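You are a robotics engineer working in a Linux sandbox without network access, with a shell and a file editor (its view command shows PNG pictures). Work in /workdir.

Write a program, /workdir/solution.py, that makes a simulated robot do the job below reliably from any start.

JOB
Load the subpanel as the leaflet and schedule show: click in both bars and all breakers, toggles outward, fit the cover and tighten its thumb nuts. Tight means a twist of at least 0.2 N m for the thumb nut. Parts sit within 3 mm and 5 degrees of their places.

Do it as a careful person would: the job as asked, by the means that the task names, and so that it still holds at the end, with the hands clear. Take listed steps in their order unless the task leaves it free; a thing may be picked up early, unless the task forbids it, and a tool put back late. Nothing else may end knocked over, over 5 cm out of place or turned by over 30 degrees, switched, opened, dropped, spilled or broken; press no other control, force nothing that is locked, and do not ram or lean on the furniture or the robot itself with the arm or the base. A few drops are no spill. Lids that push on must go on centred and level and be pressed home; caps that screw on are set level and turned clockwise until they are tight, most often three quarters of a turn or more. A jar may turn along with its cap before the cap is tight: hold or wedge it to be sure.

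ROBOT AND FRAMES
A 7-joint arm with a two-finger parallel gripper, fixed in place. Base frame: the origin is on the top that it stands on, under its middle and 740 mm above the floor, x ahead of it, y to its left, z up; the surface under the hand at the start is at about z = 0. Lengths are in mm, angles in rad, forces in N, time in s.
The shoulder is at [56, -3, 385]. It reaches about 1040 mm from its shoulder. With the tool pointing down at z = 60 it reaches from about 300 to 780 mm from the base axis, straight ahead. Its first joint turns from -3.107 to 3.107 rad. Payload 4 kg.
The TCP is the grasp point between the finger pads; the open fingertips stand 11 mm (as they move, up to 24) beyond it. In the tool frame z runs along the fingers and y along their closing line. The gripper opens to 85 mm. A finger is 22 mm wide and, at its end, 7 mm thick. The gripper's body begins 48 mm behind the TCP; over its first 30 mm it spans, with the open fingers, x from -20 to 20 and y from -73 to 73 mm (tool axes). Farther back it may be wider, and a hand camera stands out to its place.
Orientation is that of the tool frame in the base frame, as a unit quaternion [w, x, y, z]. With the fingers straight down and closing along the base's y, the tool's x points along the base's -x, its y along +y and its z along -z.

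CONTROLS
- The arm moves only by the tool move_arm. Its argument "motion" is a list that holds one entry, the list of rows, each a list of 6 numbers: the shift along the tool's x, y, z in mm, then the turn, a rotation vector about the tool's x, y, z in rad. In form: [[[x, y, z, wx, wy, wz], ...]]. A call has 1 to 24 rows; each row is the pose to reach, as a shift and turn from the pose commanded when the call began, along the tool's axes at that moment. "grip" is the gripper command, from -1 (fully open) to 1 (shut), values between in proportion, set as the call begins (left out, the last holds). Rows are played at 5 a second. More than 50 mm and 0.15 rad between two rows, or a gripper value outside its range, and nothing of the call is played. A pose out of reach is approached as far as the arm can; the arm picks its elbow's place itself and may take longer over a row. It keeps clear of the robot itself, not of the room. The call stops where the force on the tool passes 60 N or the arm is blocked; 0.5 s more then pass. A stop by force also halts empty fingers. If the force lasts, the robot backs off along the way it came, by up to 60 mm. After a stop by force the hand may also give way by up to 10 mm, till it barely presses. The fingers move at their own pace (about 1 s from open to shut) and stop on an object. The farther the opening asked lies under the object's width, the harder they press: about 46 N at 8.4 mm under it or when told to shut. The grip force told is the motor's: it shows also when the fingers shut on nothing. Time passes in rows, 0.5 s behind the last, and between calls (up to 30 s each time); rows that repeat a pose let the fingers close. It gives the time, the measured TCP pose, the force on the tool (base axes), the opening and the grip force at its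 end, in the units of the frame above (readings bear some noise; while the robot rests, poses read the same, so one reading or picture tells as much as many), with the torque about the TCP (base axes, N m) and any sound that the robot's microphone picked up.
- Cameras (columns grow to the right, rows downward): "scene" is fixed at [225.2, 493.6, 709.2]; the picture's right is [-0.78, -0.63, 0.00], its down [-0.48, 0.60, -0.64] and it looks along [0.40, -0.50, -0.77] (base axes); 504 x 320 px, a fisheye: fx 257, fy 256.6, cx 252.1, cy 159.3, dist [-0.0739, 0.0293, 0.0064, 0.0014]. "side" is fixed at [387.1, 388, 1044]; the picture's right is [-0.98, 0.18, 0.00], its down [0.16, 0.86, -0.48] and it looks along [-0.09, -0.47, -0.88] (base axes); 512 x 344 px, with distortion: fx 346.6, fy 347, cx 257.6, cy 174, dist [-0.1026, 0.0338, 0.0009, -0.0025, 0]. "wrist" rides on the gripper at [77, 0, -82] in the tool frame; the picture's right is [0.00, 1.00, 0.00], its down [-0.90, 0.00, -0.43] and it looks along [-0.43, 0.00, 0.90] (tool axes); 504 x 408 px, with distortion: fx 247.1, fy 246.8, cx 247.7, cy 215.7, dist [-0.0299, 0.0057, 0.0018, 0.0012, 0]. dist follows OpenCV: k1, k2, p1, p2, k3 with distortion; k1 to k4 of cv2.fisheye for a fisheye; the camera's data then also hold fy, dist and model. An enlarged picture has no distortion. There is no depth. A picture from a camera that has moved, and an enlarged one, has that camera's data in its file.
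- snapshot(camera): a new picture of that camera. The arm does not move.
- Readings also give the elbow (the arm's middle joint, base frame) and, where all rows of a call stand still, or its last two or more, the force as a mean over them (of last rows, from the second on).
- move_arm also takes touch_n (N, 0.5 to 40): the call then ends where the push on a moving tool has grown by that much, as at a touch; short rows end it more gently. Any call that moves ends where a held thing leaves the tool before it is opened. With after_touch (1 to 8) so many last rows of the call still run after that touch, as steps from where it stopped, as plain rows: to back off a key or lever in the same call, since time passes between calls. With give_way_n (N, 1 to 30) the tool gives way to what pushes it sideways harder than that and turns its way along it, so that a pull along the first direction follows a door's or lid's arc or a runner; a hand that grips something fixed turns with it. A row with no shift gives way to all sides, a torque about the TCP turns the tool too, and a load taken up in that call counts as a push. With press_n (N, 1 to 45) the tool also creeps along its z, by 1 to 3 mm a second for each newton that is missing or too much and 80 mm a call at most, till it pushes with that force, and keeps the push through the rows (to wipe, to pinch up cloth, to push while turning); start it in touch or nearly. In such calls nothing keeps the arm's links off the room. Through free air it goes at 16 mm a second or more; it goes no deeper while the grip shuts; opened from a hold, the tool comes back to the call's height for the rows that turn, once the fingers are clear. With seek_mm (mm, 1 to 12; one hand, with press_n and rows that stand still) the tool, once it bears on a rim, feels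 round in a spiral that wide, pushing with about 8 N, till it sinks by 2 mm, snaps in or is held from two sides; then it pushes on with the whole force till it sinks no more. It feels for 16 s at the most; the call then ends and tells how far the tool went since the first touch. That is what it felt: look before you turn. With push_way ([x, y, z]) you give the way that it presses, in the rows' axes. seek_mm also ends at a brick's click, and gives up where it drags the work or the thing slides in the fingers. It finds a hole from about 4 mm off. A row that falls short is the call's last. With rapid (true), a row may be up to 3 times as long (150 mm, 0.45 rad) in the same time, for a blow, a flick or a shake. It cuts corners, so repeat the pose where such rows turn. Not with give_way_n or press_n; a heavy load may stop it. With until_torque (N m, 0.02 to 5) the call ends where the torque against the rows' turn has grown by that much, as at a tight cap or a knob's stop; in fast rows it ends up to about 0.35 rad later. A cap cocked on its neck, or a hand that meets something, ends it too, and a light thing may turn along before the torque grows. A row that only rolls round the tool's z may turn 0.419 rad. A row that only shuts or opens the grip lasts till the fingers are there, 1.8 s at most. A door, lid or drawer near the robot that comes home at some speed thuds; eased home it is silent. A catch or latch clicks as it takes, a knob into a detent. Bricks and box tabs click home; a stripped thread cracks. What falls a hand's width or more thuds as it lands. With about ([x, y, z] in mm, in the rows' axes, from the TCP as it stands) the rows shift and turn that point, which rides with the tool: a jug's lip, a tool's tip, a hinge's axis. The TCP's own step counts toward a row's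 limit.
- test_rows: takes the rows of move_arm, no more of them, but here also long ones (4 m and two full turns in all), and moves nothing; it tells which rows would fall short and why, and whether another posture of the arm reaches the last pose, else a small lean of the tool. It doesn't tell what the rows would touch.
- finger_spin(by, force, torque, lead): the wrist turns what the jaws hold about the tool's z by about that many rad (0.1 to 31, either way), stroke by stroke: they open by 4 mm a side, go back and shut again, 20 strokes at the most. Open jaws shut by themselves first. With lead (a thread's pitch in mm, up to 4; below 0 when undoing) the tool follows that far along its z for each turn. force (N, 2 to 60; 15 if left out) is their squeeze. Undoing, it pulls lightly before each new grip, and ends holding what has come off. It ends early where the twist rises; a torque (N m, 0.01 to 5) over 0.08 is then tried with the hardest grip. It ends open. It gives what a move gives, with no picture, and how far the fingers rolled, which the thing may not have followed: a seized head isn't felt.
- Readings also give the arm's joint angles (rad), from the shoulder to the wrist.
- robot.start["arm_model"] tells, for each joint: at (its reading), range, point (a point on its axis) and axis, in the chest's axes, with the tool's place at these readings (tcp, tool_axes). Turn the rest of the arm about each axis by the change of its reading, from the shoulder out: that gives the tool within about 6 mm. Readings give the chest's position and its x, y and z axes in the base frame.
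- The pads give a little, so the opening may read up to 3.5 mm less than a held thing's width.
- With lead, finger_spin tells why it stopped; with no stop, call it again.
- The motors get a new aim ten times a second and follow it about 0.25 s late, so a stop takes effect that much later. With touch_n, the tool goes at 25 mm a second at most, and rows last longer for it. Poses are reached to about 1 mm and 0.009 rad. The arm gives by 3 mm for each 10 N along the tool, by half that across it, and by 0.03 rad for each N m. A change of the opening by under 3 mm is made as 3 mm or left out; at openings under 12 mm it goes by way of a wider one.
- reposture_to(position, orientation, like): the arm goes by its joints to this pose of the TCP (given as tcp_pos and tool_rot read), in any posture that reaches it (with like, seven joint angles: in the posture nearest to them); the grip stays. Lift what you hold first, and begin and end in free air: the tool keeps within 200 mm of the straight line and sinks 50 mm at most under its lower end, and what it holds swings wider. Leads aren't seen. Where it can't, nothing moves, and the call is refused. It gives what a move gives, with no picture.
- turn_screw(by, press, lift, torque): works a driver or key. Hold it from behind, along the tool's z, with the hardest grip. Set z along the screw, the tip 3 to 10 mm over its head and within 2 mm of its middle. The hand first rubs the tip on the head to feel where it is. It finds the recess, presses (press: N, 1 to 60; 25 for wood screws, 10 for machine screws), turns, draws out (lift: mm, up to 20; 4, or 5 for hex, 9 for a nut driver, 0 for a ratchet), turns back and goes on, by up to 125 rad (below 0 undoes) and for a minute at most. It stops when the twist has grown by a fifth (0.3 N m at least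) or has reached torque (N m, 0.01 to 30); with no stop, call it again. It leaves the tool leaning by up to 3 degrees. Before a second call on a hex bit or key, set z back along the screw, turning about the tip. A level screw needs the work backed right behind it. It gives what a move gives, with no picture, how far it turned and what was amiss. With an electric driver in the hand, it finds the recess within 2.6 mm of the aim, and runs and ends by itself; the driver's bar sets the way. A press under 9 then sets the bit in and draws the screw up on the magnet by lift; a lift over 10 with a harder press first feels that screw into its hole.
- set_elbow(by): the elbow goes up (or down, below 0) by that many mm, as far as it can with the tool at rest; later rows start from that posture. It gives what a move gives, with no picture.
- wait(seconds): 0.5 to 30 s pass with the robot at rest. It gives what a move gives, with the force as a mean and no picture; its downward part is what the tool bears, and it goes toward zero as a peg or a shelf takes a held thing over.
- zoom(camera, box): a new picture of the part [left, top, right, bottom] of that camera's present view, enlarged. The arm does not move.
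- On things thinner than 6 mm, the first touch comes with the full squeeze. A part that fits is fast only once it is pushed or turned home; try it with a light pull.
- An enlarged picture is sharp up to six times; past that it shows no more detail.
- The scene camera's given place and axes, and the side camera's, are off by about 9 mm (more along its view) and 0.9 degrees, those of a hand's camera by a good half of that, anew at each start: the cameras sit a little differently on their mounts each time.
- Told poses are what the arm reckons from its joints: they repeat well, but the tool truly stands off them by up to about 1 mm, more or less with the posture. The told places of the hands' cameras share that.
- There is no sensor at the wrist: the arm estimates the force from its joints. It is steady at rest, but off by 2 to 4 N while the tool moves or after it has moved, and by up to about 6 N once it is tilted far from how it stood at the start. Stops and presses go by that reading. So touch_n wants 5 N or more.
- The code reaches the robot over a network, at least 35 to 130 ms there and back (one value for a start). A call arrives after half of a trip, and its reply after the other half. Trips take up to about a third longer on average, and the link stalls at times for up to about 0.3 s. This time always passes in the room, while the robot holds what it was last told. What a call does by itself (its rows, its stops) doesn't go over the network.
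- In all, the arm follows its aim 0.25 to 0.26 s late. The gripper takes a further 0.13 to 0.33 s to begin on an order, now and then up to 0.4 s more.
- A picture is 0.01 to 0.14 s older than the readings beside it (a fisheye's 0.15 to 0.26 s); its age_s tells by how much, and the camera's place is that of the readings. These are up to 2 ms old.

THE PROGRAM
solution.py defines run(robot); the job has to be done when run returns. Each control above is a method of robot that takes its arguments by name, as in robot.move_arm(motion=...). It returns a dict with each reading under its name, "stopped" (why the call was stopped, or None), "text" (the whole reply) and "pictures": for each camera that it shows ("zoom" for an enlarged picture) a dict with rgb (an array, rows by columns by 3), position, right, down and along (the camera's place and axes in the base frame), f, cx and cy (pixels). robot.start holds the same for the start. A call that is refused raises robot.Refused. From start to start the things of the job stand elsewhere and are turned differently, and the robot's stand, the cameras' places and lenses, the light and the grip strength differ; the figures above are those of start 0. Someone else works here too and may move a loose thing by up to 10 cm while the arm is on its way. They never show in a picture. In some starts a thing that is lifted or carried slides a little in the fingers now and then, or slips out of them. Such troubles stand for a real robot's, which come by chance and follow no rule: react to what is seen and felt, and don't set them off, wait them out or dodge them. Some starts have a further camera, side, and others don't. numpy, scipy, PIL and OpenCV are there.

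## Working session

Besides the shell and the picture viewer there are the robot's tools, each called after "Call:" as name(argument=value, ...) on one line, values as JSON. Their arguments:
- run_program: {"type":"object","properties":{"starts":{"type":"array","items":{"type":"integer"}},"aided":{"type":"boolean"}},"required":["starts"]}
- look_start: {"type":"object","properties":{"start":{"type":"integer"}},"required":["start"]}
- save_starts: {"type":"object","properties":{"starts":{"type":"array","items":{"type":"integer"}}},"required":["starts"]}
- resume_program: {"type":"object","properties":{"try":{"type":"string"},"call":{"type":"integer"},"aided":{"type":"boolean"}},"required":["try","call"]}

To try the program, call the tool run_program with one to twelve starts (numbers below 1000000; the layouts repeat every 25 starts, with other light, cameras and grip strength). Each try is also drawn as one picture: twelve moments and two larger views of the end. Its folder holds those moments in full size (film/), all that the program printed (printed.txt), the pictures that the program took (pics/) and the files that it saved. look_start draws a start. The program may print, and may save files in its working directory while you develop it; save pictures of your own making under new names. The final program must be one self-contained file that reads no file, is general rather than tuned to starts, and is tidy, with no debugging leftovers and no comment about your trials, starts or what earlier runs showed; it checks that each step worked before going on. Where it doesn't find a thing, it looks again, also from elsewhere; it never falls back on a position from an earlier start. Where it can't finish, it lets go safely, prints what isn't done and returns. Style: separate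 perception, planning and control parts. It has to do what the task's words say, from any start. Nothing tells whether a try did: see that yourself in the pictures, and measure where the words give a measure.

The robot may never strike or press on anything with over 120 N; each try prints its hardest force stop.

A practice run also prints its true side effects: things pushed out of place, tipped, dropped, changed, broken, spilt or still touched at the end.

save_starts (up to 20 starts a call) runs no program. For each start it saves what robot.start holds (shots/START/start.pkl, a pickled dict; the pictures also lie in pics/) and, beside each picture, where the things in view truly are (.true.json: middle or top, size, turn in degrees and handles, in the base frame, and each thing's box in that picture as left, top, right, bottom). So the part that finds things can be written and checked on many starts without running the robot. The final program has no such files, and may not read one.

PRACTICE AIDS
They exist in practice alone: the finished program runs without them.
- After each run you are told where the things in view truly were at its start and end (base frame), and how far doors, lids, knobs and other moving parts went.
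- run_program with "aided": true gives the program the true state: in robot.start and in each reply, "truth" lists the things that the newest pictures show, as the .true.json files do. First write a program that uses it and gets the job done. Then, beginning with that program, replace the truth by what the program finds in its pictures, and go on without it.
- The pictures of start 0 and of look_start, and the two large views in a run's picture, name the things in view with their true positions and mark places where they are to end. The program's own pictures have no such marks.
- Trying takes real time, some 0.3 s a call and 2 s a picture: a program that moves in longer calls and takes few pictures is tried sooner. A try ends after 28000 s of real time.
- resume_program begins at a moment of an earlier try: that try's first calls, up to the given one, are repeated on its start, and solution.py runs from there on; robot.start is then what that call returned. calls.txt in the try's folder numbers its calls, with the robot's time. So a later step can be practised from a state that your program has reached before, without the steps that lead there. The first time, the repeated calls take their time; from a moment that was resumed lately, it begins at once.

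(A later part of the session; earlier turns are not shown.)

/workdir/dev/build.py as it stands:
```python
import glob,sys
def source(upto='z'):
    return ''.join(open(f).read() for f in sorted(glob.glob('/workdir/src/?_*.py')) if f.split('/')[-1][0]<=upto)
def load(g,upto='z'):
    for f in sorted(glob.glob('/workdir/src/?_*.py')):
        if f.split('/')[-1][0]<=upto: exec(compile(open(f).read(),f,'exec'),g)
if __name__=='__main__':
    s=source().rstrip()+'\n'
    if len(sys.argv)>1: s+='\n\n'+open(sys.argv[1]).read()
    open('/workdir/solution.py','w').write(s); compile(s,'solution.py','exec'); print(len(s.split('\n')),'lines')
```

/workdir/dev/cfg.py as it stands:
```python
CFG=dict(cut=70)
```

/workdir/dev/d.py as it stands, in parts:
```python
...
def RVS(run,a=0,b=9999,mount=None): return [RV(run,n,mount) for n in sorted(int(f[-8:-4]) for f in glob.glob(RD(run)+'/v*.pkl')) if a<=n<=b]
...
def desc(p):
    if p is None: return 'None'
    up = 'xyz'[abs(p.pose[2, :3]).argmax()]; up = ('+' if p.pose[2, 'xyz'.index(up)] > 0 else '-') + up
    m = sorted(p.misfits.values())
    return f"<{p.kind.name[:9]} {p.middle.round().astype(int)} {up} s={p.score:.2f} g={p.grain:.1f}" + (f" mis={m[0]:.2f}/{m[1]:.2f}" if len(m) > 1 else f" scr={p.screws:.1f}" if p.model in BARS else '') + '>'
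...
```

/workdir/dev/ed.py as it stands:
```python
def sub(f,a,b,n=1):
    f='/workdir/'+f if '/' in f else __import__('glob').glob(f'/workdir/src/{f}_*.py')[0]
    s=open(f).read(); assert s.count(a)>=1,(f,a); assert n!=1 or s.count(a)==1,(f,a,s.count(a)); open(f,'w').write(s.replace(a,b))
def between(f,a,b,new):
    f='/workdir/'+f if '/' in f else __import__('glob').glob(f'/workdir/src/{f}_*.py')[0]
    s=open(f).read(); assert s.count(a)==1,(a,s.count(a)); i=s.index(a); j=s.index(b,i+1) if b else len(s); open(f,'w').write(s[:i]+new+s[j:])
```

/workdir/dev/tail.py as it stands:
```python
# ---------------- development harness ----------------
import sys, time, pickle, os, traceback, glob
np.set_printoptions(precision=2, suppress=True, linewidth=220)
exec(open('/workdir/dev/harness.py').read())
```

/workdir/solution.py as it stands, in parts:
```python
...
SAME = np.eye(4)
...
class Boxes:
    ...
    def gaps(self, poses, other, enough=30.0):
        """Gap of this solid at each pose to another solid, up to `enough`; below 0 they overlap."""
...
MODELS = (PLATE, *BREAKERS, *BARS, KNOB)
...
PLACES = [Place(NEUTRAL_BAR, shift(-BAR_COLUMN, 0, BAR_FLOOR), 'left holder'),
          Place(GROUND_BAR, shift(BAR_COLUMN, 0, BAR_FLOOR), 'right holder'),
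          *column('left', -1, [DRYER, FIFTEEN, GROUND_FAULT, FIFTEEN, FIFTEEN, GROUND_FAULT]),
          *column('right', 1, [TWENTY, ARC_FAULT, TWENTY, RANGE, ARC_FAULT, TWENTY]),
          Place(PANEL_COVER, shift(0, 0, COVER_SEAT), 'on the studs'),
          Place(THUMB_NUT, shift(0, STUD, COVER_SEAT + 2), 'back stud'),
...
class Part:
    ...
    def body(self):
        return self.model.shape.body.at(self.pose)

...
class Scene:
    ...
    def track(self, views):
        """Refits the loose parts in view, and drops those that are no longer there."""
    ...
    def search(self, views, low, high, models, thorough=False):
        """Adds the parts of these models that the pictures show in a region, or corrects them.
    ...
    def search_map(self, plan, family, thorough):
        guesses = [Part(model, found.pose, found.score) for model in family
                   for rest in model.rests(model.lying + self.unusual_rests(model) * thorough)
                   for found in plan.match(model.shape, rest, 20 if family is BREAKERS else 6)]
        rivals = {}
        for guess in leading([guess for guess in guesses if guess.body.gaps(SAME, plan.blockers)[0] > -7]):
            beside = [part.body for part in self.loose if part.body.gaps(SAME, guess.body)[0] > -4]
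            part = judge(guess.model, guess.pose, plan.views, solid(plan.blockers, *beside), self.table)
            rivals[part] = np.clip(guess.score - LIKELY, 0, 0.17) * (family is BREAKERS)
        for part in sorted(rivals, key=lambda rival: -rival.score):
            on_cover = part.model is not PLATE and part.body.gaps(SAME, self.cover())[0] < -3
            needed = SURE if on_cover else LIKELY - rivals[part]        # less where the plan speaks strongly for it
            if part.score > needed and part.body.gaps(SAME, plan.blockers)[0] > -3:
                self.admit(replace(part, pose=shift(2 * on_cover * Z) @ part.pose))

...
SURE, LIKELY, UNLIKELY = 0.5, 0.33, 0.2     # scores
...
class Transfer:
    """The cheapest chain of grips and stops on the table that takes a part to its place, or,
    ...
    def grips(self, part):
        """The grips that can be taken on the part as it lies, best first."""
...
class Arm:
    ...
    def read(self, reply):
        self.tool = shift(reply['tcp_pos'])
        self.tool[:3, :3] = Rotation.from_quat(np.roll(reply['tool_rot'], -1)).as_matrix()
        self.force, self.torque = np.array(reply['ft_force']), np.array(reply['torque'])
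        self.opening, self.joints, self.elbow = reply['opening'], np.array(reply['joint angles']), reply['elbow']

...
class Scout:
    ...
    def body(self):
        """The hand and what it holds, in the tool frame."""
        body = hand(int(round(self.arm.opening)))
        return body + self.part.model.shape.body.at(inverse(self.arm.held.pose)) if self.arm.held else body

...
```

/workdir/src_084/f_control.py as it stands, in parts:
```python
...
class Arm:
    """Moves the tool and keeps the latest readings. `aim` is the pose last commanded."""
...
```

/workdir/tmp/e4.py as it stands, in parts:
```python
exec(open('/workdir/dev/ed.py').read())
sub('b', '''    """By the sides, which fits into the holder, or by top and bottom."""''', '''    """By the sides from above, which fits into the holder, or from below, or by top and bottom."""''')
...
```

View /workdir/tmp/m.png

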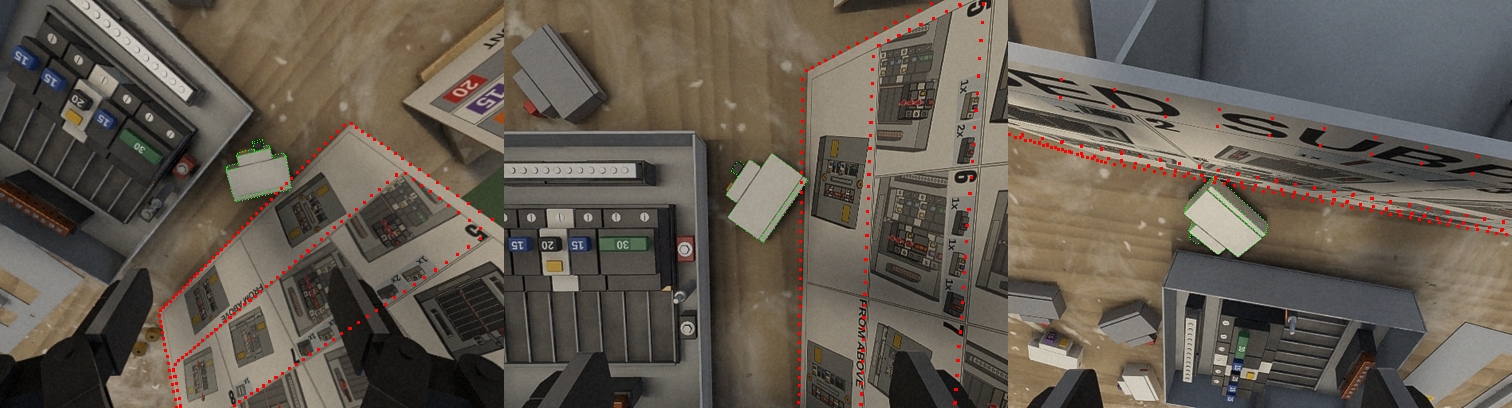

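```bash
cd /workdir; cat > tmp/e.py <<'E'
exec(open('/workdir/dev/ed.py').read())
sub('d','''            if part.score > needed and part.body.gaps(SAME, plan.blockers)[0] > -3:
''','''            leeway = 7 if part.merit > SURE else 3                      # a fallen part may lie right against a board
            if part.score > needed and part.body.gaps(SAME, plan.blockers)[0] > -leeway:
''')
E
python tmp/e.py; cat > tmp/t.py <<'E'
import sys; sys.path.insert(0,'/workdir/dev')
from d import *
v=RVS('084_start535',462,470)[0]; sc=v.scene; n=len(sc.loose); spot=np.array([476,232,0.])
sc.track([v]); sc.search([v],spot-250,spot+250,MODELS[1:],thorough=True)
print(n,len(sc.loose),[desc(q) for q in sc.loose if np.linalg.norm(q.middle-[488,245,12])<90])
p=[q for q in sc.loose if np.linalg.norm(q.middle-[488,245,12])<20][0]
print('grips',len(Transfer(sc,p,PLACES[7]).grips(p)))
E
timeout 80 python tmp/t.py; python dev/build.py; cp solution.py tmp/clean_085.py; python -c "import solution" && echo imports; awk 'length>120' solution.py | wc -l; grep -c "open(\|harness\|pickle" solution.py
```

```text
9 10 ['<ground fa [488 245  12] -y s=0.69 g=1.3 mis=0.16/0.52>']
grips 37
2533 lines
imports
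0
0
```

Call:
run_program(starts=[536,537])

```text
start 536: the program ran to its end; ended at 2090 s after 1038 calls; force stops 0; side effects: none; picture: runs/085_start536/film.png
truly, at the start (base frame, mm): subpanel middle [276.0, -207.0, 42.0], turned -135.0 degrees; panel cover middle [-36.0, -392.0, 9.0], turned -147.0 degrees; neutral bar middle [175.0, -499.0, 7.0], turned 124.0 degrees; ground bar middle [260.0, -666.0, 7.0], turned -18.0 degrees; dryer breaker middle [557.0, -29.0, 34.0], turned -132.0 degrees; fifteen amp breaker middle [672.0, -26.0, 12.0], turned 47.0 degrees; ground fault breaker middle [498.0, 13.0, 12.0], turned 48.0 degrees; fifteen amp breaker middle [493.0, -124.0, 12.0], turned 137.0 degrees; fifteen amp breaker middle [524.0, 162.0, 12.0], turned 3.0 degrees; ground fault breaker middle [183.0, 114.0, 12.0], turned -1.0 degrees; twenty amp breaker middle [373.0, 338.0, 12.0], turned 6.0 degrees; arc fault breaker middle [299.0, 110.0, 34.0], turned -140.0 degrees; twenty amp breaker middle [449.0, 241.0, 12.0], turned 160.0 degrees; range breaker middle [637.0, 103.0, 25.0], turned 33.0 degrees; arc fault breaker middle [353.0, 202.0, 12.0], turned 120.0 degrees; twenty amp breaker middle [366.0, -10.0, 12.0], turned 141.0 degrees
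truly, at the end (base frame, mm): subpanel middle [276.0, -207.0, 42.0], turned -135.0 degrees; panel cover middle [275.0, -207.0, 75.0], turned -135.0 degrees; neutral bar middle [356.0, -128.0, 47.0], turned -135.0 degrees; ground bar middle [195.0, -286.0, 47.0], turned -135.0 degrees; dryer breaker middle [350.0, -223.0, 48.0], turned -135.0 degrees; fifteen amp breaker middle [270.0, -142.0, 48.0], turned -135.0 degrees; ground fault breaker middle [305.0, -178.0, 48.0], turned -135.0 degrees; fifteen amp breaker middle [287.0, -160.0, 48.0], turned -136.0 degrees; fifteen amp breaker middle [323.0, -196.0, 48.0], turned -135.0 degrees; ground fault breaker middle [252.0, -124.0, 48.0], turned -136.0 degrees; twenty amp breaker middle [264.0, -254.0, 48.0], turned -135.0 degrees; arc fault breaker middle [210.0, -200.0, 48.0], turned -136.0 degrees; twenty amp breaker middle [299.0, -291.0, 48.0], turned -136.0 degrees; range breaker middle [237.0, -227.0, 48.0], turned -135.0 degrees; arc fault breaker middle [282.0, -273.0, 48.0], turned -135.0 degrees; twenty amp breaker middle [193.0, -182.0, 48.0], turned -136.0 degrees
ground bar, right holder: it slipped out of the fingers; trying again
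ground fault breaker, left column, place 6: it slipped out of the fingers; trying again
range breaker, right column, place 4: it is no longer where it was; trying again
20 A breaker, right column, place 6: it slipped out of the fingers; trying again

start 537: the program ran to its end; ended at 1964 s after 962 calls; force stops 0; side effects: none; picture: runs/085_start537/film.png
truly, at the start (base frame, mm): subpanel middle [302.0, 156.0, 42.0], turned -89.0 degrees; panel cover middle [259.0, -165.0, 9.0], turned 85.0 degrees; neutral bar middle [445.0, -159.0, 9.0], turned 18.0 degrees; ground bar middle [573.0, -153.0, 7.0], turned 22.0 degrees; dryer breaker middle [243.0, 709.0, 25.0], turned 98.0 degrees; fifteen amp breaker middle [26.0, 303.0, 12.0], turned 132.0 degrees; ground fault breaker middle [201.0, 358.0, 34.0], turned -93.0 degrees; fifteen amp breaker middle [461.0, 640.0, 12.0], turned -65.0 degrees; fifteen amp breaker middle [153.0, 472.0, 12.0], turned -127.0 degrees; ground fault breaker middle [471.0, 389.0, 12.0], turned -78.0 degrees; twenty amp breaker middle [296.0, 594.0, 12.0], turned 117.0 degrees; arc fault breaker middle [111.0, 585.0, 12.0], turned 75.0 degrees; twenty amp breaker middle [304.0, 372.0, 12.0], turned 8.0 degrees; range breaker middle [512.0, 518.0, 25.0], turned 93.0 degrees; arc fault breaker middle [345.0, 459.0, 12.0], turned 11.0 degrees; twenty amp breaker middle [477.0, 287.0, 12.0], turned -111.0 degrees
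truly, at the end (base frame, mm): subpanel middle [302.0, 155.0, 42.0], turned -89.0 degrees; panel cover middle [303.0, 155.0, 75.0], turned 91.0 degrees; neutral bar middle [299.0, 268.0, 47.0], turned 91.0 degrees; ground bar middle [304.0, 42.0, 47.0], turned 91.0 degrees; dryer breaker middle [364.0, 198.0, 48.0], turned -89.0 degrees; fifteen amp breaker middle [275.0, 196.0, 48.0], turned -89.0 degrees; ground fault breaker middle [225.0, 195.0, 48.0], turned -89.0 degrees; fifteen amp breaker middle [250.0, 195.0, 48.0], turned -89.0 degrees; fifteen amp breaker middle [326.0, 197.0, 48.0], turned -89.0 degrees; ground fault breaker middle [301.0, 197.0, 48.0], turned -89.0 degrees; twenty amp breaker middle [328.0, 114.0, 48.0], turned -89.0 degrees; arc fault breaker middle [252.0, 112.0, 48.0], turned -89.0 degrees; twenty amp breaker middle [379.0, 115.0, 48.0], turned -89.0 degrees; range breaker middle [290.0, 113.0, 48.0], turned -89.0 degrees; arc fault breaker middle [353.0, 115.0, 48.0], turned -89.0 degrees; twenty amp breaker middle [226.0, 112.0, 48.0], turned -89.0 degrees
20 A breaker, right column, place 1: the fingers met something; trying again
```

```bash
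cd /workdir; cmp solution.py tmp/clean_085.py && echo same; for s in 528 529 530 531 532 533 534 535; do echo $s slips $(grep -c 'PRINT.*slipped out' runs/084_start$s/log.txt) met $(grep -c 'PRINT.*met something' runs/084_start$s/log.txt); done; python - <<'E'
import cv2,numpy as np
ims=[cv2.imread(f'/workdir/runs/085_start{s}/film.png')[600:] for s in (536,537)]
cv2.imwrite('/workdir/tmp/m.png',np.vstack(ims))
E
```

```text
same
528 slips 1 met 0
529 slips 3 met 0
530 slips 0 met 0
531 slips 0 met 0
532 slips 0 met 0
533 slips 3 met 2
534 slips 0 met 0
535 slips 3 met 0
```

View /workdir/tmp/m.png

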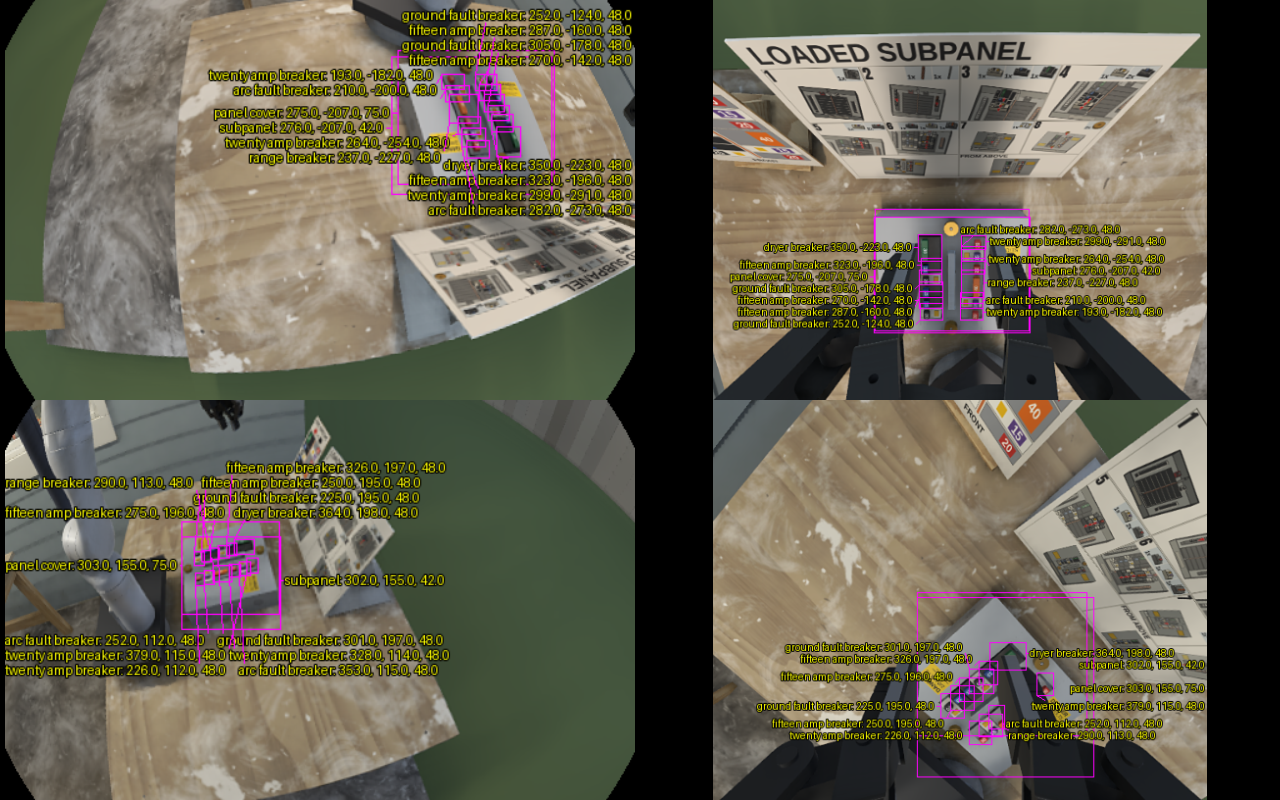

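```bash
cd /workdir; cat > dev/guard.py <<'E'
_look0, _t0 = Arm.look, time.time()
def _look(self, *a, **k):
    if time.time() - _t0 > 330: raise RuntimeError('time guard')
    return _look0(self, *a, **k)
Arm.look = _look
E
echo "CFG=dict(cut=90,stop=8,resume=[('084_start535',7)],extra='/workdir/dev/guard.py')" > dev/cfg.py; python dev/build.py dev/tail.py
```

```text
2539 lines
```

Call:
resume_program(try="084_start535", call=462)

```text
start 535: the program ran to its end; ended at 1093 s after 61 calls; force stops 0; side effects: none; picture: runs/086_start535/film.png
truly, at the start (base frame, mm): subpanel middle [310.0, 150.0, 42.0], turned -90.0 degrees; panel cover middle [259.0, -209.0, 9.0], turned -97.0 degrees; neutral bar middle [490.0, 1.0, 9.0], turned 9.0 degrees; ground bar middle [538.0, -364.0, 7.0], turned -6.0 degrees; dryer breaker middle [405.0, 354.0, 25.0], turned 81.0 degrees; fifteen amp breaker middle [232.0, 596.0, 12.0], turned -89.0 degrees; ground fault breaker middle [92.0, 263.0, 12.0], turned -74.0 degrees; fifteen amp breaker middle [128.0, 635.0, 12.0], turned 126.0 degrees; fifteen amp breaker middle [92.0, 461.0, 12.0], turned 86.0 degrees; ground fault breaker middle [477.0, 232.0, 12.0], turned -133.0 degrees; twenty amp breaker middle [316.0, 636.0, 12.0], turned -53.0 degrees; arc fault breaker middle [140.0, 357.0, 12.0], turned -166.0 degrees; twenty amp breaker middle [302.0, 490.0, 12.0], turned -87.0 degrees; range breaker middle [486.0, 660.0, 25.0], turned -174.0 degrees; arc fault breaker middle [201.0, 482.0, 12.0], turned 78.0 degrees; twenty amp breaker middle [290.0, 349.0, 12.0], turned -54.0 degrees
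truly, at the end (base frame, mm): subpanel middle [311.0, 149.0, 42.0], turned -90.0 degrees; panel cover middle [259.0, -209.0, 9.0], turned -97.0 degrees; neutral bar middle [311.0, 262.0, 47.0], turned 90.0 degrees; ground bar middle [311.0, 36.0, 47.0], turned -90.0 degrees; dryer breaker middle [374.0, 191.0, 48.0], turned -90.0 degrees; fifteen amp breaker middle [260.0, 191.0, 48.0], turned -90.0 degrees; ground fault breaker middle [311.0, 191.0, 48.0], turned -90.0 degrees; fifteen amp breaker middle [336.0, 191.0, 48.0], turned -90.0 degrees; fifteen amp breaker middle [286.0, 191.0, 48.0], turned -90.0 degrees; ground fault breaker middle [235.0, 191.0, 48.0], turned -90.0 degrees; twenty amp breaker middle [316.0, 636.0, 12.0], turned -53.0 degrees; arc fault breaker middle [140.0, 357.0, 12.0], turned -166.0 degrees; twenty amp breaker middle [302.0, 490.0, 12.0], turned -87.0 degrees; range breaker middle [486.0, 660.0, 25.0], turned -174.0 degrees; arc fault breaker middle [201.0, 482.0, 12.0], turned 78.0 degrees; twenty amp breaker middle [290.0, 349.0, 12.0], turned -54.0 degrees
Stopped: dev stop. Not done: 20 A breaker (right column, place 1); arc fault breaker (righ
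step 8 t=1093 real=135
```

```bash
cd /workdir; echo "CFG=dict(cut=70)" > dev/cfg.py; cp tmp/clean_085.py solution.py; cmp solution.py runs/085_start536/solution.py && echo "final file = file run on 536/537"; tail -4 solution.py; grep -v '   \. \|pic \|fit \|noroute' runs/086*/log.txt | cut -c1-120 | head -30
```

```text
final file = file run on 536/537
    except Setback as setback:
        print(f'Stopped: {setback}. Not done:', '; '.join(f'{place.kind.name} ({place.where})' for place in todo))
    with suppress(Setback):
        job.stand_clear()
 448      0 fill ===== 7 ground fault breaker left column, place 6
 448      0 inspect <ground fa [476 232  12] -y s=0.69 g=1.4 mis=0.13/0.49>
 451    985 track -> gone  cpu=0.1
 451    985 search -> 10 cpu=1.7
 451    985 inspect -> <ground fa [488 245  12] -y s=0.76 g=0.3 mis=0.07/0.40> cpu=2.1
 451    985 pick_up <ground fa [488 245  12] -y s=0.76 g=0.3 mis=0.07/0.40>
 459   1003 pick_up -> w=76 tilt=0 cpu=4.9
 462   1013 carry -> place=False tilt=0 cpu=0.4
 462   1013 set_down 
 464   1016 let_go snaps=7 pops=0
 466   1018 inspect <ground fa [ 31 490  12] -y s=0.76 g=0.3 mis=0.07/0.40>
 469   1021 track -> gone  cpu=0.2
 469   1021 search -> 10 cpu=4.5
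 469   1021 inspect -> <ground fa [ 31 489  12] -y s=0.77 g=0.3 mis=0.08/0.44> cpu=4.9
 469   1021 pick_up <ground fa [ 31 489  12] -y s=0.77 g=0.3 mis=0.08/0.44>
 480   1045 pick_up -> w=42 tilt=30 cpu=0.9
 483   1052    in_hand s=0.72 seen=0.31 w=324 [ 0.1 -0.1 -0.1 -0.   0.1 -0. ] 
 483   1052 carry -> place=False tilt=60 cpu=1.2
 483   1052 set_down 
 485   1056 let_go snaps=7 pops=0
 487   1059 pick_up <ground fa [ 31 490  34] +z s=0.77 g=0.3 mis=0.08/0.44>
 495   1072 pick_up -> w=42 tilt=8 cpu=1.1
 497   1075    in_hand s=0.61 seen=0.43 w=319 [-0.3 -0.2  0.5 -0.   0.  -0.1] 
 497   1075 carry -> place=True tilt=8 cpu=1.5
 497   1075 install 
 505   1087 let_go snaps=8 pops=0
 508   1090 SETBACK dev stop
 508   1090 PRINT Stopped: dev stop. Not done: 20 A breaker (right column, place 1); arc fault breaker (right column, pl
 509   1093 PRINT step 8 t=1093 real=135
```

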